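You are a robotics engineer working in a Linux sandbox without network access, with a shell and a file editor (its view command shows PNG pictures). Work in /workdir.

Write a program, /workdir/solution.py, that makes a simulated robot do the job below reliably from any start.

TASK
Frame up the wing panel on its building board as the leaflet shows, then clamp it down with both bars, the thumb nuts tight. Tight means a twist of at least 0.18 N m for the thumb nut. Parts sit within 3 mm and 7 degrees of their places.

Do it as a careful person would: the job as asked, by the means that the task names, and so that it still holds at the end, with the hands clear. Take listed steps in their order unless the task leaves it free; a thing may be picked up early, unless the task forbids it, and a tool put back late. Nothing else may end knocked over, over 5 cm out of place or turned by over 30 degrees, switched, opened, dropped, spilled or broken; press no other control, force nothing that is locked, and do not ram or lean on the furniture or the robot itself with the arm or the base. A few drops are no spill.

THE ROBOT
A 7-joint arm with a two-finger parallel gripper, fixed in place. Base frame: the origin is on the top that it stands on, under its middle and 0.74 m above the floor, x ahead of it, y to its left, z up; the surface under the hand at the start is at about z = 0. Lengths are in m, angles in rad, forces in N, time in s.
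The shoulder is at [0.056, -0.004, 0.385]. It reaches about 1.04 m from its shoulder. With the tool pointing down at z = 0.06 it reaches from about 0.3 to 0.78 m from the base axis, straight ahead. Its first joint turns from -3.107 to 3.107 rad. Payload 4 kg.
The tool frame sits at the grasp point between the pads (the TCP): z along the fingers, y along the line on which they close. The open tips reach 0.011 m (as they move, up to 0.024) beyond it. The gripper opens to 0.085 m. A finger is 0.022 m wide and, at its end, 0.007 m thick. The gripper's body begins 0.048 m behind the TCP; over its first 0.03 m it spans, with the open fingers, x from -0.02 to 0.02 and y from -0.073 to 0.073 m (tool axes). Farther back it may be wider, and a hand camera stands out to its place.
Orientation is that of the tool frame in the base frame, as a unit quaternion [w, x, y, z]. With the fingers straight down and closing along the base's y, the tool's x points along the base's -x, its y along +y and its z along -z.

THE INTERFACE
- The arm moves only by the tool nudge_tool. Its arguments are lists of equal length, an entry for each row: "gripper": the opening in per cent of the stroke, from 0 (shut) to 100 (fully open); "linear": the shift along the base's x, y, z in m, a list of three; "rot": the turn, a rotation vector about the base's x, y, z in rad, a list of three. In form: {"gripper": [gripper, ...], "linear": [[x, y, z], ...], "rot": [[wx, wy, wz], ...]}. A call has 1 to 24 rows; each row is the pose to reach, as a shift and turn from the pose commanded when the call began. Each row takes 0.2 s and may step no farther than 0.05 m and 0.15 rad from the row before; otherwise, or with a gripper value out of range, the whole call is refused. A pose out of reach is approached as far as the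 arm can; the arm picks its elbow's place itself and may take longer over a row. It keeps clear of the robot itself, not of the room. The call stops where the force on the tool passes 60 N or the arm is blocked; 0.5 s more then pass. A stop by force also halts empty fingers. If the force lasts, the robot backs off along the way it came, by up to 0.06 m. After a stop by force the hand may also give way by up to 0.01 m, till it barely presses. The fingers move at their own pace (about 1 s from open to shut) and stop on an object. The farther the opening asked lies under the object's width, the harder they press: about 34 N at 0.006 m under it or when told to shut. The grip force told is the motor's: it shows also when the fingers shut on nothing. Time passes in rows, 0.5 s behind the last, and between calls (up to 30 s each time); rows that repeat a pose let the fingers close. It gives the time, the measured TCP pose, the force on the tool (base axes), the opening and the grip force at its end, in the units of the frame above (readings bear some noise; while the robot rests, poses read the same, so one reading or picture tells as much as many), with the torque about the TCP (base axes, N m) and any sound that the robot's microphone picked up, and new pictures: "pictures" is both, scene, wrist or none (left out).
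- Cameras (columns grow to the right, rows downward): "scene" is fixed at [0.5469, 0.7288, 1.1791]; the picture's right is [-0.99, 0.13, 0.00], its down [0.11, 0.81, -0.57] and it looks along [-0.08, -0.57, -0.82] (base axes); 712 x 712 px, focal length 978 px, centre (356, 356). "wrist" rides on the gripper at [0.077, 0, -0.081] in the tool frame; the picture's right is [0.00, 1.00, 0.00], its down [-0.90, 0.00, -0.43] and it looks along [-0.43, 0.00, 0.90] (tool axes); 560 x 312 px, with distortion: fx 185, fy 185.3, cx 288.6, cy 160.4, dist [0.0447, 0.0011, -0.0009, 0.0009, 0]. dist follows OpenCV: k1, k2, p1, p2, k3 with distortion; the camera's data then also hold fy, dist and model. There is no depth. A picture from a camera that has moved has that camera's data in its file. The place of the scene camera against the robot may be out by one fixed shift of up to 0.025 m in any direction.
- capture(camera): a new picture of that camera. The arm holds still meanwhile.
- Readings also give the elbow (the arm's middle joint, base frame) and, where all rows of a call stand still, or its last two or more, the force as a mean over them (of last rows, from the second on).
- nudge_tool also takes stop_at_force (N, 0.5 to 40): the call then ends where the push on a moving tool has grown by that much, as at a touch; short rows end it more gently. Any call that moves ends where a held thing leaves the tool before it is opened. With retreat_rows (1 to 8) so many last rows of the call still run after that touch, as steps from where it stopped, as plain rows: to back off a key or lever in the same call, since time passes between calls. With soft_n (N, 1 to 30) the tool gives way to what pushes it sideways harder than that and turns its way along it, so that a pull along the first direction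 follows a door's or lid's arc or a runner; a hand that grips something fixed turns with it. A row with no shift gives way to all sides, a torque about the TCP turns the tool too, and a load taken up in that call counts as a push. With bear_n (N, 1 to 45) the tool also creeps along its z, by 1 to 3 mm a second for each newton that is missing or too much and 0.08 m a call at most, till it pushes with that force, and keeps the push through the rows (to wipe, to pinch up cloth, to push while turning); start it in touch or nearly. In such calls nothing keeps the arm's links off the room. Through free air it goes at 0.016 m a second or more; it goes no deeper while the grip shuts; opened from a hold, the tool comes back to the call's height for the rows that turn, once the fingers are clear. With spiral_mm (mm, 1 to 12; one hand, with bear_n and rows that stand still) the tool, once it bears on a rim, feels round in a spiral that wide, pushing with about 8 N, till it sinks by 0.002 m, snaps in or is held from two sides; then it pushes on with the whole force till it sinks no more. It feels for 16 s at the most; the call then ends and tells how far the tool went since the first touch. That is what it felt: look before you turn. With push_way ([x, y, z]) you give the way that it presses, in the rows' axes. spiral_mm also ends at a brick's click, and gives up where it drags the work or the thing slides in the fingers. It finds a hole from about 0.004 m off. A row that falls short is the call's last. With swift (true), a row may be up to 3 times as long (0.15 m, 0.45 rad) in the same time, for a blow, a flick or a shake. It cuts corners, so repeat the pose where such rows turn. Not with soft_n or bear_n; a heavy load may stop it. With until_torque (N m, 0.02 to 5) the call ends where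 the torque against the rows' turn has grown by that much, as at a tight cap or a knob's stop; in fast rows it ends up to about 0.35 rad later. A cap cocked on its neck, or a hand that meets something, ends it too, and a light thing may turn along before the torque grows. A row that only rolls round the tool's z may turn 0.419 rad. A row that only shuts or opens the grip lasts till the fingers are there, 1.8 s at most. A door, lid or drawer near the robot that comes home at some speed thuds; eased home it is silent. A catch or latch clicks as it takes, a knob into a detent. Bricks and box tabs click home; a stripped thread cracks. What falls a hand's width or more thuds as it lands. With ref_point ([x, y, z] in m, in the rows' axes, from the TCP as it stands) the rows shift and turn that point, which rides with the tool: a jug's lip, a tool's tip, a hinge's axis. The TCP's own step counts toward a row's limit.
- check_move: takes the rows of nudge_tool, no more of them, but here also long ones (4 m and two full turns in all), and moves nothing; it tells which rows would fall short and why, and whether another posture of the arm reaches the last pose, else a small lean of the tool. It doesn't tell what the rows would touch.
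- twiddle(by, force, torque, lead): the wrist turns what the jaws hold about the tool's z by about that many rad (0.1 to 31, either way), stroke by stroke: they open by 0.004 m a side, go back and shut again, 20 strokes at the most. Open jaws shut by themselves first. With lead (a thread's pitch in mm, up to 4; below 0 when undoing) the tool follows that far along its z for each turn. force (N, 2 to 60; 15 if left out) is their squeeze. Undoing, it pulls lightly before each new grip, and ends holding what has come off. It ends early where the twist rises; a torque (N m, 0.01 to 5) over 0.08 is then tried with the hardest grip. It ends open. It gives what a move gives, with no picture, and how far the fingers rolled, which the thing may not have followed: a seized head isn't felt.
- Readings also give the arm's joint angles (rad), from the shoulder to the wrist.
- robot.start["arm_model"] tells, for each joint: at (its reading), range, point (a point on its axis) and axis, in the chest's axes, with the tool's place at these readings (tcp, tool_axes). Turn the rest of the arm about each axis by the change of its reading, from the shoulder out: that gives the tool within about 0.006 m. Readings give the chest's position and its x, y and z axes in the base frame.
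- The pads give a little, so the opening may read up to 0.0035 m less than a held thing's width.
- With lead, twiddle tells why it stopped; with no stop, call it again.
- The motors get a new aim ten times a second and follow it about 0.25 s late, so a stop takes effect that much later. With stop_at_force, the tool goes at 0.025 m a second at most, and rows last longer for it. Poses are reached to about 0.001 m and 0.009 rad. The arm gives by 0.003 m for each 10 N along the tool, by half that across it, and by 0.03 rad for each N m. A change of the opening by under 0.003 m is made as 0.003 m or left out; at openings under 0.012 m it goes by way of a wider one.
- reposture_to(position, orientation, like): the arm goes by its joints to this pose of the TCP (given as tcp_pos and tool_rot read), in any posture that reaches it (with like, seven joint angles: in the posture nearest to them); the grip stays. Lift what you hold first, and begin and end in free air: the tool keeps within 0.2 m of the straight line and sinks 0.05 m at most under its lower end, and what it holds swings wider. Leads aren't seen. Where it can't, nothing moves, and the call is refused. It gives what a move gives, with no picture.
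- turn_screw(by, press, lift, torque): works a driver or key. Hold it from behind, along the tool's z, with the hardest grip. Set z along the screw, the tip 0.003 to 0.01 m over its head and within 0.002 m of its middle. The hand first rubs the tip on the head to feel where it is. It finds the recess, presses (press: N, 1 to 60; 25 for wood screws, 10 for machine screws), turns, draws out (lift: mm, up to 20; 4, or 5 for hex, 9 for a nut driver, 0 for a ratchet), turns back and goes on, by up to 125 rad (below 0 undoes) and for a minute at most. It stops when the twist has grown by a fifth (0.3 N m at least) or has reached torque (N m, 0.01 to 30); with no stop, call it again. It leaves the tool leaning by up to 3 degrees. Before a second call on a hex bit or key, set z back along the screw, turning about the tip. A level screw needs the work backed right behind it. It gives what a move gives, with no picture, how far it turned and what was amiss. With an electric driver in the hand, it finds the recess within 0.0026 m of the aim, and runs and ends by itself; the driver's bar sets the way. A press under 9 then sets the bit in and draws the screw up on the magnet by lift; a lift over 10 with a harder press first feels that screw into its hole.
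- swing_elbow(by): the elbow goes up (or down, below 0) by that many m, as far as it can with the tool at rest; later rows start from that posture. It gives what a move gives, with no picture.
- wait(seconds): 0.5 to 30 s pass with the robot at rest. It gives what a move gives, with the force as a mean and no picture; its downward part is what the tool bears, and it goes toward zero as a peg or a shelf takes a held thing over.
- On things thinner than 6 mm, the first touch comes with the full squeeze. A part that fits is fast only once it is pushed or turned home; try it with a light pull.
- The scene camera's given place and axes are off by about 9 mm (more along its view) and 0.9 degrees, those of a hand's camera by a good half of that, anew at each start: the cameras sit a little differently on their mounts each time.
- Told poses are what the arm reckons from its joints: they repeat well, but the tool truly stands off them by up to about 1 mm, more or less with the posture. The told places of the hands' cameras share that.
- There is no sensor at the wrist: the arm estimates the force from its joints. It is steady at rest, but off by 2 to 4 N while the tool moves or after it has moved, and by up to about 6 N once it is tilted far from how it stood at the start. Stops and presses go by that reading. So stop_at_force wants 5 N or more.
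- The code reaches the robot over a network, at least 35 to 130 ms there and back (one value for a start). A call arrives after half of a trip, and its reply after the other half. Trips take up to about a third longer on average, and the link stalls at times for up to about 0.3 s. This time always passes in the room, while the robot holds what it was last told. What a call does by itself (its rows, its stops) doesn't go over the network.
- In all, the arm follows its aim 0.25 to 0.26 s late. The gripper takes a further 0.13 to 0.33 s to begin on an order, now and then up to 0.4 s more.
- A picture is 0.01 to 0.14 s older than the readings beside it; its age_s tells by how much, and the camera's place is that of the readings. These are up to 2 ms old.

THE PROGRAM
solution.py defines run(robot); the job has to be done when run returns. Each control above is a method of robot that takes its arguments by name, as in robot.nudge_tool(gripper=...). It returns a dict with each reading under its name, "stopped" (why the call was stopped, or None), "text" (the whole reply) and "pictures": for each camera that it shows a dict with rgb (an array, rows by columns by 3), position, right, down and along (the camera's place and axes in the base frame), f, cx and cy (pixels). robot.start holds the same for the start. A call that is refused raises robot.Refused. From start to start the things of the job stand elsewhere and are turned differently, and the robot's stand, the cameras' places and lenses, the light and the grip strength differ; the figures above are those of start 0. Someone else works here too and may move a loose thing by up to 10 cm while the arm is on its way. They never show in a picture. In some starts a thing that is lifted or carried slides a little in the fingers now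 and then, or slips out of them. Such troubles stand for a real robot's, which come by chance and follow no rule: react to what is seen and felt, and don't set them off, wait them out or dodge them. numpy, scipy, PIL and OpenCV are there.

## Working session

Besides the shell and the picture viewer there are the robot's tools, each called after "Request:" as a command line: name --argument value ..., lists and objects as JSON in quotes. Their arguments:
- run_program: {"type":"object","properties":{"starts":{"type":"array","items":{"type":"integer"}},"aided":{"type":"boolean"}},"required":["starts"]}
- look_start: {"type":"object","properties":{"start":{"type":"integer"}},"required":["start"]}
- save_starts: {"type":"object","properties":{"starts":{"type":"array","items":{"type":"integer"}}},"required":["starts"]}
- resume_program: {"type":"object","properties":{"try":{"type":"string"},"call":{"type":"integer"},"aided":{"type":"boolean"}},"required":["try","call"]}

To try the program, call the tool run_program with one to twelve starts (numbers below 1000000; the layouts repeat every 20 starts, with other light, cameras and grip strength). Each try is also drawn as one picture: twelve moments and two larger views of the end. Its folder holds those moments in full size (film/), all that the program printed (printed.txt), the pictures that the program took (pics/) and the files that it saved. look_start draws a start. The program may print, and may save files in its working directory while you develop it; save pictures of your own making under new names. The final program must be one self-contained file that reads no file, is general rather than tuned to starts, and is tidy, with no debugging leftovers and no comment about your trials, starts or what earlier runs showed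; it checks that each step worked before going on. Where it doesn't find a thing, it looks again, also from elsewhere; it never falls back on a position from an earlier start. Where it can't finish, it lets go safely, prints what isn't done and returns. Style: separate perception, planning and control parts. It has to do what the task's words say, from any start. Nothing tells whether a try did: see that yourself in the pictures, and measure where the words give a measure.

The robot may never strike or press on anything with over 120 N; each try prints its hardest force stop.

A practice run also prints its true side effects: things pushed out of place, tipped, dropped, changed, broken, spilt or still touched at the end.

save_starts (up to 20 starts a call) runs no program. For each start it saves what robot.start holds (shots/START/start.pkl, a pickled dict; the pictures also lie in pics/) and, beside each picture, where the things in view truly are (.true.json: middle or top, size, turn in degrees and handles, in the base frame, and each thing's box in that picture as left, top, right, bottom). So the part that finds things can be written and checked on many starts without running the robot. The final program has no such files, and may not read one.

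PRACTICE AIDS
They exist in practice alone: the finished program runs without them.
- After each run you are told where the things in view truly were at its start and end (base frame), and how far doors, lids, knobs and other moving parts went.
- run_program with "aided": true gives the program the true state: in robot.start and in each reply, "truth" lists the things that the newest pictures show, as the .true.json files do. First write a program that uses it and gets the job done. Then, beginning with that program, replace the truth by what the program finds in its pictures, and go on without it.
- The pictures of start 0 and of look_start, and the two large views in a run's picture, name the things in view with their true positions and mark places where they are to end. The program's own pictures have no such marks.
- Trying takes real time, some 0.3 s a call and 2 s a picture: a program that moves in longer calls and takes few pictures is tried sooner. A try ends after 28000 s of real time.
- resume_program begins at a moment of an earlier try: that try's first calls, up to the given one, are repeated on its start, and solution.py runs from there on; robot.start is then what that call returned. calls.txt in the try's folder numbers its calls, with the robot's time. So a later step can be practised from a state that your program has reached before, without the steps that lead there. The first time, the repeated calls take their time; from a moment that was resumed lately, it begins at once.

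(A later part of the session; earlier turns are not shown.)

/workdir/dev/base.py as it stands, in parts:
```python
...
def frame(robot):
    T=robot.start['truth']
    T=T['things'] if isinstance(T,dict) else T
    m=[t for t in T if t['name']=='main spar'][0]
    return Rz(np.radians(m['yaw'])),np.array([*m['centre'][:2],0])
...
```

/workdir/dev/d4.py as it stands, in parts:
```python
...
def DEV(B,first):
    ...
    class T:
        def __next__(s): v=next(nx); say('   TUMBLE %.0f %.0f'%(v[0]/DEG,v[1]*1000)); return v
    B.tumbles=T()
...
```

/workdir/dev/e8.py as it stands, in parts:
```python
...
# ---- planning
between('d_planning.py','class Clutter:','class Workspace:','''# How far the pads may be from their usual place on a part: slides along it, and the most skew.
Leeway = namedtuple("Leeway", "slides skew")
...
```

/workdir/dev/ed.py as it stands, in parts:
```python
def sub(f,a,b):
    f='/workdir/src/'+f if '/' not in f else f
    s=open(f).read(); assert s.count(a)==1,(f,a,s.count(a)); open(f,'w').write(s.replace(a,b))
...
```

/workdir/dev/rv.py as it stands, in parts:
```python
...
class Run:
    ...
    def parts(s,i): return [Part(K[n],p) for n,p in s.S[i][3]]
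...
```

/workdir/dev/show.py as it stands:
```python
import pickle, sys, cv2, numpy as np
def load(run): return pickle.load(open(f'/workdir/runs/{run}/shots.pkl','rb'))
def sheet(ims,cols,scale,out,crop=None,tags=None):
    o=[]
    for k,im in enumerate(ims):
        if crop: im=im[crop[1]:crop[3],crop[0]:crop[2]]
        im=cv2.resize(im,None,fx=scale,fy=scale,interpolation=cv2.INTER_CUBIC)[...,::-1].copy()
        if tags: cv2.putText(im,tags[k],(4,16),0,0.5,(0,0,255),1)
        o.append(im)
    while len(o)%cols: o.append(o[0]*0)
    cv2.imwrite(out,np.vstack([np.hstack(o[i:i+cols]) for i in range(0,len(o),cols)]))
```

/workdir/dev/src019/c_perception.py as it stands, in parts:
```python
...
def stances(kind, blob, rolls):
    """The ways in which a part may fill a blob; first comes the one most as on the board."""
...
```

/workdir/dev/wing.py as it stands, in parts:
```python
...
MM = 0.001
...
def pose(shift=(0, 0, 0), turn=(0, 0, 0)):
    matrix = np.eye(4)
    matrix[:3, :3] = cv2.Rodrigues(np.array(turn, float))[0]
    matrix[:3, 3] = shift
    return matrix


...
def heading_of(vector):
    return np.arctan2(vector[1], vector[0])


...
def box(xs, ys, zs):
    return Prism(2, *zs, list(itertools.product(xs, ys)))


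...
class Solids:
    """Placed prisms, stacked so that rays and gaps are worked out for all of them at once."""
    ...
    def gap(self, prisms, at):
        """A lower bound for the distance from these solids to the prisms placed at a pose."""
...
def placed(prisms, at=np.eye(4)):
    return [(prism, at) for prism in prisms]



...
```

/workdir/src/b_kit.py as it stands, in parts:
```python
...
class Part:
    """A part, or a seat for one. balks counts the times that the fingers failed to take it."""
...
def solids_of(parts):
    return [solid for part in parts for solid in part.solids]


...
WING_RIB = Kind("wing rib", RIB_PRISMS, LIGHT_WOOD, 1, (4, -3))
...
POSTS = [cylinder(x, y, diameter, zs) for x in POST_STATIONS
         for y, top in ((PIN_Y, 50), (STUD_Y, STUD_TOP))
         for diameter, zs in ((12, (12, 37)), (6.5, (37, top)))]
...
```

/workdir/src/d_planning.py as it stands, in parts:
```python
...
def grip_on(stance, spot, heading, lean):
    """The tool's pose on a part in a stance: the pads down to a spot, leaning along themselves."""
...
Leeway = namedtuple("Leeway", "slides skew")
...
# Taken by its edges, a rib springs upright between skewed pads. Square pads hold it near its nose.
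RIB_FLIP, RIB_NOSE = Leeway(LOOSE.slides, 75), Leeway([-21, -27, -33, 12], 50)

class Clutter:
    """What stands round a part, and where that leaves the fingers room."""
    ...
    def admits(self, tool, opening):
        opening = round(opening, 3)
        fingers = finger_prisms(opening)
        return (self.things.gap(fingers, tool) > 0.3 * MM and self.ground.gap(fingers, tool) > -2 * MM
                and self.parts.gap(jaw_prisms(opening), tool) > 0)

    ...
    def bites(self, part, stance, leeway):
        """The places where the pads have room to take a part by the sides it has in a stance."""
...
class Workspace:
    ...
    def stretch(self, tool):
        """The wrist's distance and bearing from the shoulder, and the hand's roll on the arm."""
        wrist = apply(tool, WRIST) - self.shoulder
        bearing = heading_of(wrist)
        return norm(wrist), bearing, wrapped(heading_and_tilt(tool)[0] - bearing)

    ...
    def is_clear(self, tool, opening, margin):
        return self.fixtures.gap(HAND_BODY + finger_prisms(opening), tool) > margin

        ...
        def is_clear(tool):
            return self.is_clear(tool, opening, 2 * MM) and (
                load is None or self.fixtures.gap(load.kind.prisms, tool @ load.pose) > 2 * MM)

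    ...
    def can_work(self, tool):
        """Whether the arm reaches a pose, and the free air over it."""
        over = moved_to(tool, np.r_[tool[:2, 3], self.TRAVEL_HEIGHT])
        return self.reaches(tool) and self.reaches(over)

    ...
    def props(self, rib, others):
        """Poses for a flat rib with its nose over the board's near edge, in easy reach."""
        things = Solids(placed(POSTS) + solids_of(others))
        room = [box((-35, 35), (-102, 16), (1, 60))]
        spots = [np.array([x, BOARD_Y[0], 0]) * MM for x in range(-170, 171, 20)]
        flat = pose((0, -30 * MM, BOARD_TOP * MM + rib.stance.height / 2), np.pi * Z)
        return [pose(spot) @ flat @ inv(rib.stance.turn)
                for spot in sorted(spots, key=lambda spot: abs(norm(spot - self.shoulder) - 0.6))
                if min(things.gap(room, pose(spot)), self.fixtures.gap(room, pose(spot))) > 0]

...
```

```bash
cd /workdir; cat src/a_geometry.py; cat dev/m2.py; cat dev/d1.py dev/d3.py; cat dev/ev.py; cat dev/rv.py; cat dev/mk.sh dev/build.sh dev/st.sh
```

```text
"""Frames up the wing panel on its building board, then clamps it with two bars and thumb nuts.

Poses are 4x4 matrices in the board frame: x along the span toward the tip, y toward the trailing
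edge, z up from the table. Outlines and sizes of the kit are written in millimetres.
"""
import contextlib
import functools
import itertools
from collections import namedtuple
from dataclasses import dataclass

import cv2
import numpy as np
from numpy.linalg import inv, norm
from scipy import ndimage
from scipy.optimize import least_squares
from scipy.spatial import ConvexHull
from scipy.spatial.transform import Rotation

MM = 0.001
DEG = np.pi / 180
X, Y, Z = np.eye(3)


class Trouble(Exception):
    """A step could not be done."""


class Setback(Trouble):
    """An attempt went wrong, and another may be made."""


# ======================================================================================
# Geometry
# ======================================================================================

def pose(shift=(0, 0, 0), turn=(0, 0, 0)):
    matrix = np.eye(4)
    matrix[:3, :3] = cv2.Rodrigues(np.array(turn, float))[0]
    matrix[:3, 3] = shift
    return matrix


def pose_from_axes(position, axes):
    left, _, right = np.linalg.svd(np.array(axes, float).T)
    matrix = pose(position)
    matrix[:3, :3] = left @ right
    return matrix


def turn_of(matrix):
    return Rotation.from_matrix(matrix[:3, :3]).as_rotvec()


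def twist_of(matrix):
    return np.r_[matrix[:3, 3], turn_of(matrix)]


def twisted(twist):
    return pose(twist[:3], twist[3:])


def apply(matrix, points):
    return np.asarray(points) @ matrix[:3, :3].T + matrix[:3, 3]


def raised(matrix, height):
    return pose(height * Z) @ matrix


def moved_to(matrix, position):
    return pose(position - matrix[:3, 3]) @ matrix


def unit(vectors):
    return vectors / (norm(vectors, axis=-1, keepdims=True) + 1e-12)


def wrapped(angle):
    return (angle + np.pi) % (2 * np.pi) - np.pi


def heading_of(vector):
    return np.arctan2(vector[1], vector[0])


def direction(heading):
    return np.array([np.cos(heading), np.sin(heading), 0])


def tool_pose(position, heading, tilt=(0, 0, 0)):
    """The tool pointing down with its camera on the side of the heading, and then tilted."""
    return pose(position, tilt) @ pose(turn=heading * Z) @ pose(turn=np.pi * X)


def heading_and_tilt(tool):
    tilt = unit(np.cross(-Z, tool[:3, 2])) * np.arccos(np.clip(-tool[2, 2], -1, 1))
    return heading_of((pose(turn=-tilt) @ tool)[:3, 0]), tilt


class Prism:
    """A convex outline across one axis, drawn out along that axis from low to high."""

    def __init__(self, axis, low, high, outline):
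        outline = np.array(outline, float)
        outline = outline[ConvexHull(outline).vertices]
        area, *moments = (cv2.moments(np.float32(outline))[key] for key in ("m00", "m10", "m01"))
        self.volume = area * (high - low)
        self.centroid = np.insert(np.divide(moments, area), axis, (low + high) / 2) * MM
        outline = outline * MM
        lower, upper = (np.insert(outline, axis, level * MM, axis=1) for level in (low, high))
        step = np.roll(outline, -1, axis=0) - outline
        sides = np.insert(unit(step[:, ::-1] * (1, -1)), axis, 0, axis=1)
        cap = np.eye(3)[axis]
        self.corners = np.vstack([lower, upper])
        self.normals = np.vstack([sides, -cap, cap])
        self.levels = (self.corners @ self.normals.T).max(axis=0)
        self.edges = []
        for i, side in enumerate(sides):
            j = (i + 1) % len(sides)
            self.edges += [(lower[i], lower[j], side, -cap), (upper[i], upper[j], side, cap),
                           (lower[j], upper[j], side, sides[j])]


def box(xs, ys, zs):
    return Prism(2, *zs, list(itertools.product(xs, ys)))


def cylinder(x, y, diameter, zs, sides=8):
    angles = (np.arange(sides) + 0.5) * 2 * np.pi / sides
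    return Prism(2, *zs, (x, y) + diameter / 2 * np.c_[np.cos(angles), np.sin(angles)])


class Solids:
    """Placed prisms, stacked so that rays and gaps are worked out for all of them at once."""

    FAR = 25 * MM

    def __init__(self, placed):
        corners = max(len(prism.corners) for prism, _ in placed)
        faces = max(len(prism.levels) for prism, _ in placed)
        self.corners = np.array([np.resize(apply(at, prism.corners), (corners, 3))
                                 for prism, at in placed])
        self.normals = np.array([np.resize(prism.normals @ at[:3, :3].T, (faces, 3))
                                 for prism, at in placed])
        self.levels = (self.corners @ self.normals.transpose(0, 2, 1)).max(axis=1)
        self.lows = self.corners.min(axis=1) - self.FAR
        self.highs = self.corners.max(axis=1) + self.FAR

    def entry(self, origin, rays, grow=0.0):
        """Where each ray enters each solid, as a share of the ray; infinite if it misses."""
        rate = self.normals @ rays.T
        rate[np.abs(rate) < 1e-12] = 1e-12
        share = (self.levels + grow - self.normals @ origin)[..., None] / rate
        enter = np.where(rate < 0, share, 0).max(axis=1)
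        leave = np.where(rate > 0, share, np.inf).min(axis=1)
        return np.where(enter < leave, enter, np.inf)

    def gap(self, prisms, at):
        """A lower bound for the distance from these solids to the prisms placed at a pose."""
        gaps = [self.FAR]
        for prism in prisms:
            corners = apply(at, prism.corners)
            near = ((corners.min(axis=0) < self.highs) & (corners.max(axis=0) > self.lows)).all(axis=1)
            if near.any():
                normals = prism.normals @ at[:3, :3].T
                ours = (self.normals[near] @ corners.T).min(axis=2) - self.levels[near]
                theirs = (self.corners[near] @ normals.T).min(axis=1) - (corners @ normals.T).max(axis=0)
                gaps.append(np.maximum(ours.max(axis=1), theirs.max(axis=1)).min())
        return min(gaps)

    def top_at(self, point):
        """The height of the highest of these solids over or under a point."""
        return 1 - self.entry(np.r_[point[:2], 1], -Z[None]).min()


def placed(prisms, at=np.eye(4)):
    return [(prism, at) for prism in prisms]



# ---------------- dev ----------------
import re, pickle, os, sys, time, traceback
def _f(x): return '%.1f'%x
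np.set_printoptions(formatter={'float':_f},linewidth=200)
LOG=open('log.txt','w'); SHOTS=[]; STATE={}
def say(*a):
    with np.printoptions(formatter={'float':_f},linewidth=200): print(*a,file=LOG,flush=True)
NAMES={'trailing edge':'trailing edge strip','leading edge':'leading edge strip','tip block':'wing tip block'}
def truth_of(part,reading):
    t=reading.get('truth')
    if not t: return None
    t=t['things'] if isinstance(t,dict) else t
    TB=STATE['TB']; L=[(apply(inv(TB),x['centre']),x['yaw']-np.degrees(heading_of(TB[:3,0])),x['tilt']) for x in t if x['name']==NAMES.get(part.kind.name,part.kind.name)]
    return min(L,key=lambda x:norm(x[0]-part.middle)) if L else None
def vs(part,at=None):
    at=part.pose if at is None else at
    t=truth_of(Part(part.kind,at),STATE.get('cap',{}))
    if t is None or part.kind in(BAR,NUT) and 0: return ''
    return 'true-est [%.1f %.1f %.1f] yaw %.1f tilt %.1f'%(*(t[0]-at[:3,3])*1000,(t[1]-np.degrees(heading_of(at[:3,0]))+90)%180-90,t[2])
def tw(m): 
    t=twist_of(m); return np.r_[t[:3]*1000,np.degrees(t[3:])]
def wrap(cls,name,after):
    f=getattr(cls,name) if cls else globals()[name]
    def g(*a,**k):
        r=f(*a,**k); after(r,*a,**k); return r
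    setattr(cls,name,g) if cls else globals().__setitem__(name,g)
def brief(r): return ' | '.join(l for l in r['text'].split(chr(10)) if not re.match('(time_s|tool_rot|joint|elbow|chest|grasp_f|truth|truly)',l))[:600]
class Spy:
    def __init__(s,r): s.r=r; s.start=r.start; s.Refused=r.Refused; s.n=0
    def __getattr__(s,n):
        def f(**k):
            r=getattr(s.r,n)(**k); s.n+=1; STATE['n']=s.n
            if n=='capture': STATE['cap']=r
            elif r['stopped'] and 'stop_at_force' not in k or n in('twiddle','reposture_to'): say('   !',n,r['stopped'],brief(r) if n=='twiddle' else '')
            return r
        return f
def spy(B):
    def shot(r,*a,**k): SHOTS.append((STATE.get('tag'),tuple(r),STATE['cap'].get('truth'),[(p.kind.name,p.pose) for p in B.lookout.parts]))
    wrap(Arm,'shoot',shot)
    def fitted(r,guess,views,*a,**k):
        who=sys._getframe(2).f_code.co_name
        if who not in('survey','identify','<listcomp>','rest_fit','best_guess','table_fit','refit','held') and sys._getframe(3).f_code.co_name!='survey': say('   fit',who,'#%d'%(len(SHOTS)-1),'%.2f %d'%(r.support,r.matches),tw(inv(guess.pose)@r.part.pose),vs(r.part))
    def fitted2(r,g): say('   fit locate','#%d'%(len(SHOTS)-1),'%.2f %d'%(r.support,r.matches),tw(r.part.pose),'stance',[s is r.part.stance for s in g.kind.stances].index(True),vs(r.part))
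    wrap(None,'fit_part',fitted); wrap(None,'refit',lambda r,g,*a: (fitted2(r,g)))
    wrap(Arm,'touch',lambda r,a,goal,*x,**k: say('   touch',(a.tool-goal)[:3,3]*1000,np.array(a.reading['force']),'stop' if a.reading['stopped'] else '','call',STATE['n']))
    wrap(Arm,'settle_at',lambda r,a,goal: say('   settled',tw(pose(-goal[:3,3])@a.tool@inv(goal)@pose(goal[:3,3]))))
    wrap(Workspace,'grasp',lambda r,s,p,*a,**k: say('   grasp',p.middle*1000,None if r[0] is None else np.r_[r[0].grip[:3,3]*1000,np.degrees(heading_and_tilt(r[0].pick)[0]),np.degrees(heading_and_tilt(r[0].pick)[1][:2]),r[0].bite.opening*1000,r[0].bite.cost]))
    wrap(None,'misfit',lambda r,p,s: sys._getframe(2).f_code.co_name=='holding' or say('   misfit %.1f x'%(r*3),tw(inv(s.pose)@p.pose),'| seat',vs(p,s.pose)))
    wrap(Lookout,'search',lambda r,*a: say('   SEARCH',tw(r.pose)))
    wrap(Arm,'set_opening',lambda r,a,o: o==0 and say('   shut %.1f'%(a.width*1000)))
    wrap(Lookout,'clearings',lambda r,*a: say('   CLEARING',r[0]*1000,len(r)))
    wrap(Workspace,'drags',lambda r,w,p,o: say('   DRAG balks',p.balks,*[(x[0][:3,3]*1000,x[1][:2]*1000) for x in r]))
    wrap(Arm,'travel',lambda r,a,g,*x: g[2,3]>0.24 and g[2,2]>0 and (say('   ramp joints',np.degrees(a.joints),'t',a.reading['time_s'])))
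    wrap(Builder,'held',lambda r,b,p,g: say('   held #%d'%(len(SHOTS)-1),tw(g@inv(r)),vs(p,b.arm.tool@inv(r))))
    for n in ('stand_up','prop','tumble','topple','drag'):
        def ann(n,f):
            def g(b,p): 
                k=len(SHOTS)
                try: return f(b,p)
                except NoGrasp: k=None; raise
                finally: k is None or say('   WAY',n)
            return g
        setattr(Builder,n,ann(n,getattr(Builder,n)))
    ini=Setback.__init__
    def dropped(s,*a): ini(s,*a); say('   DROPPED',*a,'call',STATE.get('n'))
    Setback.__init__=dropped
    f=Builder.install
    def install(s,seat):
        i=SEATS.index(seat); STATE['tag']=i; dump(B,'state%d.pkl'%i); say(i,seat.kind.name,'call',STATE.get('n'),'t',s.arm.reading['time_s']); f(s,seat)
    Builder.install=install
def dump(B,name):
    c=B.arm.calibration
    pickle.dump(dict(cal={k:v for k,v in c.__dict__.items() if k!='chain'},leaflet=B.arm.space.leaflet,home=STATE.get('home'),parts=[(p.kind.name,p.pose,p in B.seated) for p in B.lookout.parts],aim=B.arm.aim,opening=B.arm.opening,start={k:v for k,v in STATE['start'].items() if k not in('pictures','truth')},TB=STATE['TB'],n=STATE.get('n')),open(name,'wb'))
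def restore(B,name):
    d=pickle.load(open(name,'rb')); K={s.kind.name:s.kind for s in SEATS}; a=B.arm
    a.chain=Chain(d['start']); a.calibration=Calibration(a.chain,None); a.calibration.__dict__.update(d['cal']); a.space=Workspace(a.chain,a.calibration.board,d['leaflet'])
    a.aim,a.opening=d['aim'],d['opening']; STATE.update(TB=d['TB'],start=d['start'])
    B.arm.opening=round(B.arm.width,3)
    for n,p,s in d['parts']:
        B.lookout.parts.append(Part(K[n],p)); B.seated+=[B.lookout.parts[-1]]*s
    STATE['home']=d['home']; a.space.racks=racks_under([Part(K[n],p) for n,p in d['home']])
    S=pickle.load(open(os.path.dirname(name)+'/shots.pkl','rb'))
    S=[s for s in S if s[0] is None]; SHOTS.extend(S)
    B.lookout.table_views=[View(Shot(*s[1]),a.calibration) for s in S if s[1][0]=='wrist'][:27]
def run(robot):
    robot=Spy(robot); B=Builder(robot); spy(B); STATE['start']=robot.start; first=0
    try:
        num=int(re.search(r'start(\d+)',os.getcwd()).group(1))
        if RESUME: run_,name,first=RESUME[num]; restore(B,'/workdir/runs/%s_start%d/state%s.pkl'%(run_,num,name))
        else:
            B.lookout.survey(); sys.path.insert(0,'/workdir/dev'); import cal
            STATE['TB']=cal.Wof(num%20)@pose([0.0042,-0.1731,0]) if robot.start.get('truth') else B.arm.calibration.board
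            STATE['home']=[(p.kind.name,p.pose) for p in B.lookout.parts]
            say('found',len(B.lookout.parts),'leaflet',np.array(B.arm.space.leaflet)*1000,'board',tw(inv(STATE['TB'])@B.arm.calibration.board))
        DEV(B,first)
    except Exception as e:
        say(''.join(traceback.format_tb(e.__traceback__)[-4:]),repr(e)); print('FAILED at',STATE.get('tag'),repr(e))
    finally:
        pickle.dump(SHOTS,open('shots.pkl','wb'))
        if B.arm.space: STATE.setdefault('TB',np.eye(4)); dump(B,'stateend.pkl')
RESUME=None
def DEV(B,first): B.build(SEATS[first:])
RESUME=None
def sabotage(B,p):
    rng=np.random.default_rng(int(re.search(r'(\d+)_start(\d+)',os.getcwd()).group(1))*1000+int(re.search(r'start(\d+)',os.getcwd()).group(1)))
    f=Arm.travel; done=set()
    def travel(a,goal,load=None):
        if load is not None and STATE['tag'] not in done:
            done.add(STATE['tag'])
            if rng.random()<p[load.kind.name]:
                route=a.space.route(a.tool,goal,a.opening,a.joints[-1],load)
                k=int(rng.integers(2,len(route)-1)); say('   SABOTAGE',k,'of',len(route),route[k][:3,3]*1000)
                if k>2: a.follow(route[:k-2])
                a.opening=load.kind.width+0.012; a.follow(route[k-2:k+1]); raise Dropped('sabotage')
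        f(a,goal,load)
    Arm.travel=travel
def DEV(B,first):
    sabotage(B,{'main spar':.35,'rear spar':.35,'trailing edge':.35,'root rib':.2,'wing rib':.12,'leading edge':.5,'top stringer':.5,'tip block':.4,'bar':.25,'thumb nut':.3})
    for seat in SEATS[first:]:
        try: B.install(seat)
        except (Trouble,B.arm.robot.Refused) as e:
            say(''.join(traceback.format_tb(e.__traceback__)[-3:]),'GAVEUP',repr(e)); print('GAVE UP',STATE['tag'],repr(e)); dump(B,'statefail%d.pkl'%STATE['tag'])
            if STATE['tag']<3: return
            B.withdraw(0.04)
import sys,re,glob
# one line for each step with a drop: what happened
for d in sorted(glob.glob('/workdir/runs/%s_start*'%sys.argv[1]),key=lambda s:int(s.split('start')[1])):
    if len(sys.argv)>2 and d.split('start')[1] not in sys.argv[2:]: continue
    L=open(d+'/log.txt').read().split('\n'); steps=[]
    for l in L:
        if re.match(r'\d+ \w',l): steps.append([l])
        elif steps: steps[-1].append(l)
    print('==',d.split('/')[-1],L[0][:8]); bad=0
    for s in steps:
        code=''
        for l in s:
            for k,c in (('SABOTAGE','S'),('left the tool','!'),('DROPPED it is not','?'),('DROPPED the fingers met','m'),('DROPPED the fingers did','w'),('DROPPED the fingers are','e'),('DROPPED it slid','x'),('SEARCH','s'),('DRAG','D'),('TOPPLED','T'),('CLEARING','c'),('passed its limit','F'),('   grasp','g'),('   touch','.'),('GAVEUP','#')):
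                if k in l: code+=c
        if not re.fullmatch(r'g\.\.',code): print('  ',' '.join(s[0].split()[:-2]),code[:110])
        if '#' in code: break
# load a run of the real program
import pickle,cv2,numpy as np,os
from wing import *
from show import sheet
np.set_printoptions(precision=2,suppress=True,linewidth=200)
K={s.kind.name:s.kind for s in SEATS}
class Run:
    def __init__(s,name):
        s.name=name; d=s.state=pickle.load(open(f'/workdir/runs/{name}/stateend.pkl','rb'))
        s.chain=Chain(d['start']); s.cal=Calibration(s.chain,None); s.cal.__dict__.update(d['cal']); s.TB=d['TB']
        s.S=pickle.load(open(f'/workdir/runs/{name}/shots.pkl','rb')); s._v={}
        s.space=Workspace(s.chain,s.cal.board,d['leaflet'])
        s.space.racks=racks_under([Part(K[n],p) for n,p in d.get('home') or next(x[3] for x in s.S if x[3])])
    def view(s,i):
        if i not in s._v: s._v[i]=View(Shot(*s.S[i][1]),s.cal)
        return s._v[i]
    def parts(s,i): return [Part(K[n],p) for n,p in s.S[i][3]]
    def truth(s,i):
        t=s.S[i][2]; t=t['things'] if isinstance(t,dict) else t
        return [(x['name'],apply(inv(s.TB),x['centre'])*1000,x['yaw']-np.degrees(heading_of(s.TB[:3,0])),x['tilt']) for x in t]
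def tw(m):
    t=twist_of(m); return np.r_[t[:3]*1000,np.degrees(t[3:])]
def overlay(view,part,others,scale=3,reach=2.5,centre=None,size=None,paint=False):
    im=view.picture['rgb']
    if paint: im=np.dstack([np.clip(view.paints[part.kind.paint]*600+60,0,255).astype(np.uint8)]*3)
    im=cv2.resize(im,None,fx=scale,fy=scale,interpolation=cv2.INTER_CUBIC).copy()
    o=Outline(view,part,Surroundings(others,part.kind.paint))
    if len(o.points):
        pl,sh,_=o.measure(part.pose,reach); px=view.project(apply(part.pose,o.points))[0]
        out=unit(view.project(apply(part.pose,o.points+0.2*MM*o.outward))[0]-px)
        for p,d,s_,n in zip(px,pl,sh,out):
            a=((p+0.5)*scale-0.5); b=((p+d*n+0.5)*scale-0.5)
            cv2.circle(im,tuple(np.int32(a*8)),10,(0,200,0) if s_ else (255,0,255),-1,cv2.LINE_AA,3)
            if s_: cv2.line(im,tuple(np.int32(a*8)),tuple(np.int32(b*8)),(255,0,0),1,cv2.LINE_AA,3)
    if centre is not None:
        c=(view.project(np.array(centre))[0]*scale).astype(int); w,h=size
        im=cv2.copyMakeBorder(im,h,h,w,w,0)[np.clip(c[1],0,im.shape[0])+h//2:,np.clip(c[0],0,im.shape[1])+w//2:][:h,:w]
    return im
#!/bin/bash
# usage: mk.sh devfile
cd /workdir/dev; bash build.sh; cat wing.py m2.py $1 > ../solution.py; python -m py_compile ../solution.py
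#!/bin/bash
cat /workdir/src/[a-z]_*.py > /workdir/dev/wing.py
#!/bin/bash
# st.sh run step : the log of one step
awk -v s="$2" '/^[0-9]+ [a-z]/{on=($1==s)} on' /workdir/runs/$1/log.txt | grep -v "settled\|^  File\|^    \+[a-z~^]\|^Trace" | sed 's/tcp_pos.*| torque/torque/; s/| stopped.*//; s/true-est/T-E/' | cut -c1-${3:-150}
```

```bash
cd /workdir/dev; cat ed.py; python - <<'E'
from ed import *
sub('d_planning.py','Leeway([-21, -27, -33, 12], 50)','Leeway([-20, -25, -30, -35], 50)')
E
bash build.sh; cat > t48.py <<'E'
from rv import *
for name in '023_3 022_8'.split():
    R=Run(name.replace('_','_start')); first=next(i for i,x in enumerate(R.S) if x[3]); P=R.parts(first); S=R.space
    stance=WING_RIB.stances[1]; rib=Part(WING_RIB,pose((-0.3,-0.1,0.0015),0.4*Z)@inv(stance.turn))
    G=S.props(rib,P); print(S.shoulder,[int(g[0,3]*1000) for g in G])
    c=Clutter(S.racks,P); B=list(c.bites(rib,stance,RIB_NOSE)); print(len(B))
    b=B[0]
    for h in (b.heading,b.heading+np.pi):
        grip=grip_on(stance,b.spot,h,0); t=b.frame@grip
        print('pick',S.stretch(t),S.can_work(t),S.is_clear(t,0.03,0.003),c.admits(t,b.opening))
        for g in G:
            t=g@stance.turn@grip; print('  ',int(g[0,3]*1000),np.array(S.stretch(t)),S.can_work(t),S.is_clear(t,0.023,0.003),c.admits(t,0.023))
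E
python t48.py
```

```text
def sub(f,a,b):
    f='/workdir/src/'+f if '/' not in f else f
    s=open(f).read(); assert s.count(a)==1,(f,a,s.count(a)); open(f,'w').write(s.replace(a,b))
def between(f,a,b,new):
    f='/workdir/src/'+f if '/' not in f else f
    s=open(f).read(); i=s.index(a); j=s.index(b,i) if b else len(s); open(f,'w').write(s[:i]+new+s[j:])
[ 0.17 -0.2   0.38] []
24
pick (np.float64(0.4851413271221706), np.float64(2.9892887489085633), np.float64(-1.0184924221136669)) True True True
pick (np.float64(0.485141327124259), np.float64(2.989288748901495), np.float64(2.1231002314831944)) True True True
[ 0.17 -0.2   0.38] []
24
pick (np.float64(0.48507182966636114), np.float64(2.9889228626296256), np.float64(-1.0181265358347291)) True True True
pick (np.float64(0.48507182966845086), np.float64(2.9889228626225584), np.float64(2.1234661177621312)) True True True
```

```bash
cd /workdir/dev; cat > t48.py <<'E'
from rv import *
for name in '023_3 022_8 023_0 022_6'.split():
    R=Run(name.replace('_','_start')); first=next(i for i,x in enumerate(R.S) if x[3]); P=R.parts(first); S=R.space
    things = Solids(placed(POSTS) + solids_of(P)); room = [box((-35, 35), (-102, 16), (1, 60))]
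    print(name,S.shoulder, np.degrees(heading_of(R.cal.board[:3,0])))
    for x in range(-170,171,20):
        spot=np.array([x,-84,0])*MM; print(x,'%.0f %.0f'%(things.gap(room,pose(spot))*1000,S.fixtures.gap(room,pose(spot))*1000),end=' | ')
    print()
E
python t48.py; ls /workdir/runs/023_start3; 
```

```text
023_3 [ 0.17 -0.2   0.38] -90.01554124221981
-170 -1 25 | -150 -7 25 | -130 -7 25 | -110 -7 23 | -90 -1 3 | -70 19 -5 | -50 25 -5 | -30 25 -5 | -10 25 -5 | 10 25 -5 | 30 25 -5 | 50 7 -10 | 70 -7 -12 | 90 -7 -12 | 110 -7 -12 | 130 -7 -12 | 150 11 -12 | 170 25 -12 | 
022_8 [ 0.17 -0.2   0.38] -90.11222724371288
-170 -1 25 | -150 -7 25 | -130 -7 25 | -110 -7 23 | -90 -1 3 | -70 19 -6 | -50 25 -6 | -30 25 -6 | -10 25 -6 | 10 25 -6 | 30 25 -6 | 50 7 -9 | 70 -7 -12 | 90 -7 -12 | 110 -7 -12 | 130 -7 -12 | 150 11 -12 | 170 25 -12 | 
023_0 [ 0.23 -0.22  0.38] -134.99472663148939
-170 -1 25 | -150 -7 25 | -130 -7 25 | -110 -7 25 | -90 -1 25 | -70 19 25 | -50 25 25 | -30 25 25 | -10 25 25 | 10 25 25 | 30 25 25 | 50 7 25 | 70 -7 25 | 90 -7 25 | 110 -7 20 | 130 -7 6 | 150 11 -6 | 170 25 -6 | 
022_6 [ 0.33 -0.22  0.38] -134.9669302215533
-170 -1 25 | -150 -7 25 | -130 -7 25 | -110 -7 25 | -90 -1 25 | -70 19 25 | -50 25 25 | -30 25 25 | -10 25 25 | 10 25 25 | 30 25 25 | 50 7 25 | 70 -7 25 | 90 -7 25 | 110 -7 25 | 130 -7 25 | 150 11 25 | 170 25 25 | 
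calls.txt
film
film.png
log.txt
pics
printed.txt
shots.pkl
solution.py
stateend.pkl
```

```bash
cd /workdir/dev; python - <<'E'
from ed import *
sub('d_planning.py','range(-170, 171, 20)','range(-190, 191, 20)')
E
bash build.sh; python t47.py 2>&1 | cut -c1-170; cat t32.py
```

```text
023_0 [ 227.66 -219.49  384.32]
 prop 8 [-190.  -114.    13.5] [ 21.52 -23.63   0.  ] nose [-190.   -63.    13.5] 0.0s
   flip [-190.   -126.84    8.  ] spot [  0.  -20.   -4.8] tilt [ 7.   21.06 -0.  ] open 25.8 cost 369 0.1s
   flip [-190.   -120.86    8.44] spot [  0.   -26.    -5.23] tilt [ 7.37 24.07 -0.  ] open 25.6 cost 360 0.1s
   flip [-190.   -113.89    9.04] spot [  0.  -14.   -4.8] tilt [ 8.13 21.07 -0.  ] open 25.8 cost 363 0.1s
 prop 8 [-190.  -114.    13.5] [-21.52 -23.63  -0.  ] nose [-190.   -63.    13.5] 0.0s
   flip [-190.   -126.84    8.  ] spot [  0.  -20.   -4.8] tilt [  7.   -21.06   0.  ] open 25.8 cost 369 0.1s
   flip [-190.   -120.86    8.44] spot [  0.   -26.    -5.23] tilt [  7.37 -24.07   0.  ] open 25.6 cost 360 0.1s
   flip [-190.   -113.89    9.04] spot [  0.  -14.   -4.8] tilt [  8.13 -21.07   0.  ] open 25.8 cost 363 0.1s
023_3 [ 169.96 -201.68  384.54]
 prop 1 [-190.  -114.    13.5] [ 21.52 -23.63   0.  ] nose [-190.   -63.    13.5] 0.0s
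   flip [-190.   -126.84    8.  ] spot [  0.  -20.   -4.8] tilt [ 1.89 20.92 -0.  ] open 25.8 cost 369 0.1s
   flip [-190.   -120.86    8.44] spot [  0.  -14.   -4.8] tilt [-0.18 20.81  0.  ] open 22.8 cost 363 0.1s
   flip [-190.   -113.89    9.04] spot [  0.  -14.   -4.8] tilt [ 3.02 20.93 -0.  ] open 25.8 cost 363 0.1s
 prop 1 [-190.  -114.    13.5] [-21.52 -23.63  -0.  ] nose [-190.   -63.    13.5] 0.0s
   flip [-190.   -126.84    8.  ] spot [  0.  -20.   -4.8] tilt [  7.   -21.06   0.  ] open 25.8 cost 369 0.1s
   flip [-190.   -120.86    8.44] spot [  0.   -26.    -5.23] tilt [  7.37 -24.07   0.  ] open 25.6 cost 360 0.1s
   flip [-190.   -113.89    9.04] spot [  0.  -14.   -4.8] tilt [  3.02 -20.93   0.  ] open 25.8 cost 363 0.1s
022_6 [ 327.44 -219.26  384.55]
 prop 11 [ -70.  -114.    13.5] [ 21.52 -23.63   0.  ] nose [-70.  -63.   13.5] 0.0s
   flip [ -70.   -126.84    8.  ] spot [  0.  -20.   -4.8] tilt [ 7.   21.06 -0.  ] open 25.8 cost 369 0.1s
   flip [ -70.   -120.86    8.44] spot [  0.   -26.    -5.23] tilt [ 7.37 24.07 -0.  ] open 25.6 cost 360 0.1s
   flip [ -70.   -113.89    9.04] spot [  0.  -14.   -4.8] tilt [ 8.13 21.07 -0.  ] open 25.8 cost 363 0.1s
 prop 11 [ -70.  -114.    13.5] [-21.52 -23.63  -0.  ] nose [-70.  -63.   13.5] 0.0s
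   flip [ -70.   -126.84    8.  ] spot [  0.  -20.   -4.8] tilt [  7.   -21.06   0.  ] open 25.8 cost 369 0.1s
   flip [ -70.   -120.86    8.44] spot [  0.   -26.    -5.23] tilt [  7.37 -24.07   0.  ] open 25.6 cost 360 0.1s
   flip [ -70.   -113.89    9.04] spot [  0.  -14.   -4.8] tilt [  8.13 -21.07   0.  ] open 25.8 cost 363 0.1s
019_17 [-387.64 -219.7   384.01]
 prop 11 [  50.  -114.    13.5] [ 23.67 -18.13   0.  ] nose [ 50.  -63.   13.5] 0.1s
   flip [  50.   -126.84    8.  ] spot [  0.  -20.   -4.8] tilt [ 7.   21.06 -0.  ] open 25.8 cost 369 0.1s
   flip [  50.   -120.86    8.44] spot [  0.   -26.    -5.23] tilt [ 7.37 24.07 -0.  ] open 25.6 cost 360 0.1s
   flip [  50.   -113.89    9.04] spot [  0.  -14.   -4.8] tilt [ 8.13 21.07 -0.  ] open 25.8 cost 363 0.1s
 prop 11 [  50.  -114.    13.5] [-23.67 -18.13  -0.  ] nose [ 50.  -63.   13.5] 0.1s
   flip [  50.   -126.84    8.  ] spot [  0.  -20.   -4.8] tilt [  7.   -21.06   0.  ] open 25.8 cost 369 0.1s
   flip [  50.   -120.86    8.44] spot [  0.   -26.    -5.23] tilt [  7.37 -24.07   0.  ] open 25.6 cost 360 0.1s
   flip [  50.   -113.89    9.04] spot [  0.  -14.   -4.8] tilt [  8.13 -21.07   0.  ] open 25.8 cost 363 0.1s
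022_13 [ 127.53 -219.12  384.4 ]
 prop 7 [-190.  -114.    13.5] [ 21.52 -23.63   0.  ] nose [-190.   -63.    13.5] 0.0s
   flip [-190.   -126.84    8.  ] spot [  0.  -20.   -4.8] tilt [-8.31 20.33  0.  ] open 25.8 cost 369 0.1s
   flip [-190.   -120.86    8.44] spot [  0.  -14.   -4.8] tilt [-10.38  20.1    0.  ] open 22.8 cost 363 0.1s
   flip [-190.   -113.89    9.04] spot [  0.  -14.   -4.8] tilt [-7.18 20.31  0.  ] open 25.8 cost 363 0.1s
 prop 7 [-190.  -114.    13.5] [-21.52 -23.63  -0.  ] nose [-190.   -63.    13.5] 0.0s
   flip [-190.   -126.84    8.  ] spot [  0.  -20.   -4.8] tilt [  4.45 -21.     0.  ] open 25.8 cost 369 0.1s
   flip [-190.   -120.86    8.44] spot [  0.   -26.    -5.23] tilt [  4.8  -24.01   0.  ] open 25.6 cost 360 0.1s
   flip [-190.   -113.89    9.04] spot [  0.  -14.   -4.8] tilt [  5.58 -21.01   0.  ] open 25.8 cost 363 0.1s
022_8 [ 169.87 -201.85  384.41]
 prop 1 [-190.  -114.    13.5] [ 21.52 -23.63   0.  ] nose [-190.   -63.    13.5] 0.0s
   flip [-190.   -126.84    8.  ] spot [  0.  -20.   -4.8] tilt [ 1.89 20.92 -0.  ] open 25.8 cost 369 0.1s
   flip [-190.   -120.86    8.44] spot [  0.  -14.   -4.8] tilt [-0.18 20.81  0.  ] open 22.8 cost 363 0.1s
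   flip [-190.   -113.89    9.04] spot [  0.  -14.   -4.8] tilt [ 3.02 20.93 -0.  ] open 25.8 cost 363 0.1s
 prop 1 [-190.  -114.    13.5] [-21.52 -23.63  -0.  ] nose [-190.   -63.    13.5] 0.0s
   flip [-190.   -126.84    8.  ] spot [  0.  -20.   -4.8] tilt [  7.   -21.06   0.  ] open 25.8 cost 369 0.1s
   flip [-190.   -120.86    8.44] spot [  0.   -26.    -5.23] tilt [  7.37 -24.07   0.  ] open 25.6 cost 360 0.1s
   flip [-190.   -113.89    9.04] spot [  0.  -14.   -4.8] tilt [  5.58 -21.01   0.  ] open 25.8 cost 363 0.1s
from rv import *
import time,sys
for name in '023_0 023_1 023_2 023_3 022_4 022_5 022_6 022_7 022_8 019_9 023_10 023_11 022_12 022_13 019_14 022_15 022_16 019_17 019_18 022_19'.split():
    R=Run(name.replace('_','_start')); first=next(i for i,x in enumerate(R.S) if x[3]); P=R.parts(first); seated=[]
    out=[]; t=time.time()
    TV=[R.view(i) for i in range(first) if R.S[i][1][0]=='wrist'][1:]
    cl=[]
    for kind in (MAIN_SPAR,WING_RIB):
        sp=(s for s in R.space.clearings(kind,P) if is_bare(TV,s,(kind.length/2+15*MM,35*MM)))
        f=list(itertools.islice(sp,4)); cl.append('%d %s'%(len(f),f[0][:2]*1000 if f else ''))
    t1=time.time()-t; t=time.time()
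    for i,seat in enumerate(SEATS):
        p=min((q for q in P if q.kind is seat.kind and q not in seated),key=lambda q:norm(q.middle-seat.middle))
        goals=[seat.pose@t_ for t_ in p.kind.symmetries]
        if p.kind is TIP_BLOCK: goals=[raised(seat.pose,0.0065)]
        if p.kind is NUT: goals=[raised(seat.pose,0.0065)@pose(turn=a*Z) for a in np.arange(0,360,30)*DEG]
        try:
            g,goal=R.space.grasp(p,p.kind.upright,[q for q in P if q is not p],goals,EXACT)
            out.append('%.0f'%(np.degrees(norm(heading_and_tilt(g.pick)[1])))+('c%.0f'%g.bite.cost if g.bite.cost else ''))
        except NoGrasp: out.append('%d:NONE'%i)
        p.pose=seat.pose; seated.append(p)
    print(name,' '.join(out),'%.1fs'%(time.time()-t),'|',*cl,'%.1fs'%t1,flush=True)
```

```bash
cd /workdir/dev; python t32.py 2>&1 | cut -c1-170; bash mk.sh d4.py; ls -la ../solution.py
```

```text
023_0 0 0 6c30 0 0 0 0 3 0 0 0 3 5 0 0 3 0 0 0 47c45 3.7s | 2 [-120. -135.] 4 [440. 180.] 0.7s
023_1 0 0 0 0 0 0 0 3 0 0 0 3 5 0 0 3 0 0 0 22 1.9s | 2 [-120. -135.] 4 [440. 180.] 0.7s
023_2 0 0 3c15 0 0 0 0 0 0 0 3 2 3 0 0 0 5 10 0 5 1.7s | 4 [-120. -135.] 4 [-120. -170.] 0.4s
023_3 2 0 3c15 0 0 0 0 3 0 3 8 10 10 5 0 5 0 8 15 0 1.9s | 0  4 [-260. -135.] 0.5s
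022_4 0 0 0 0 0 0 0 3 0 0 0 3 5 0 0 3 0 0 0 0 1.7s | 3 [-120. -135.] 4 [440. 180.] 0.7s
022_5 0 0 0 0 0 0 0 0 3 3 0 0 0 0 0 0 0 0 0 0 1.7s | 4 [-120. -135.] 4 [-155. -135.] 0.4s
022_6 0 0 0 0 0 0 0 0 0 0 3 3 2 0 0 0 5 8 0 2 1.7s | 4 [-120. -170.] 4 [-120. -170.] 0.3s
022_7 2 0 3c15 0 0 0 0 3 0 3 8 10 10 5 0 5 0 7 0 0 1.7s | 0  4 [440. 145.] 0.4s
022_8 2 0 0 0 0 0 0 3 0 3 8 10 10 5 0 5 0 8 23 2 2.0s | 0  4 [440. 145.] 0.4s
019_9 0 0 0 0 0 0 0 3 3 3 3 0 5 0 0 3 0 0 2 0 1.7s | 4 [-120. -135.] 4 [-190. -170.] 0.4s
023_10 0 0 3c15 0 0 0 0 0 0 0 3 0 2 0 0 0 5 10 0 0 1.6s | 4 [-120. -170.] 4 [-120. -170.] 0.2s
023_11 0 0 0 0 0 0 0 3 3 3 3 0 5 0 0 3 0 0 0 0 1.7s | 4 [-120. -135.] 4 [-190. -170.] 0.4s
022_12 0 0 0 0 0 0 0 0 3 3 0 0 3 0 0 0 0 0 0 0 1.7s | 4 [-120. -135.] 4 [-155. -135.] 0.4s
022_13 7 0 0 0 0 0 0 0 0 5 5 8 7 10 0 3 0 5 0 0 1.7s | 0  4 [440. 110.] 0.6s
019_14 0 0 0 0 0 0 0 0 0 0 3 0 2 0 0 0 5 7 0 0 1.6s | 4 [-120. -135.] 4 [-120. -170.] 0.3s
022_15 0 0 0 0 0 0 0 3 0 0 0 2 5 0 0 3 0 0 0 0 1.6s | 3 [-120. -135.] 4 [440. 180.] 0.6s
022_16 2 0 0 0 0 0 0 3 0 3 8 10 10 5 0 5 0 8 0 0 1.8s | 0  4 [-260. -135.] 0.5s
019_17 0 0 0 0 0 0 0 0 0 5 10c15 21c30 0 0 0 17 0 0 33 25 1.9s | 4 [  55. -135.] 4 [  55. -135.] 0.3s
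019_18 0 0 0 0 0 0 0 3 0 0 0 3 5 0 0 3 0 0 23 0 2.0s | 2 [-120. -135.] 4 [440. 180.] 0.6s
022_19 0 0 3c15 0 0 0 0 3 0 0 0 2 5 0 0 3 0 0 0 0 1.6s | 3 [-120. -135.] 4 [440. 180.] 0.6s
-rw-r--r-- 1 agent agent 102645 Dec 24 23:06 ../solution.py
```

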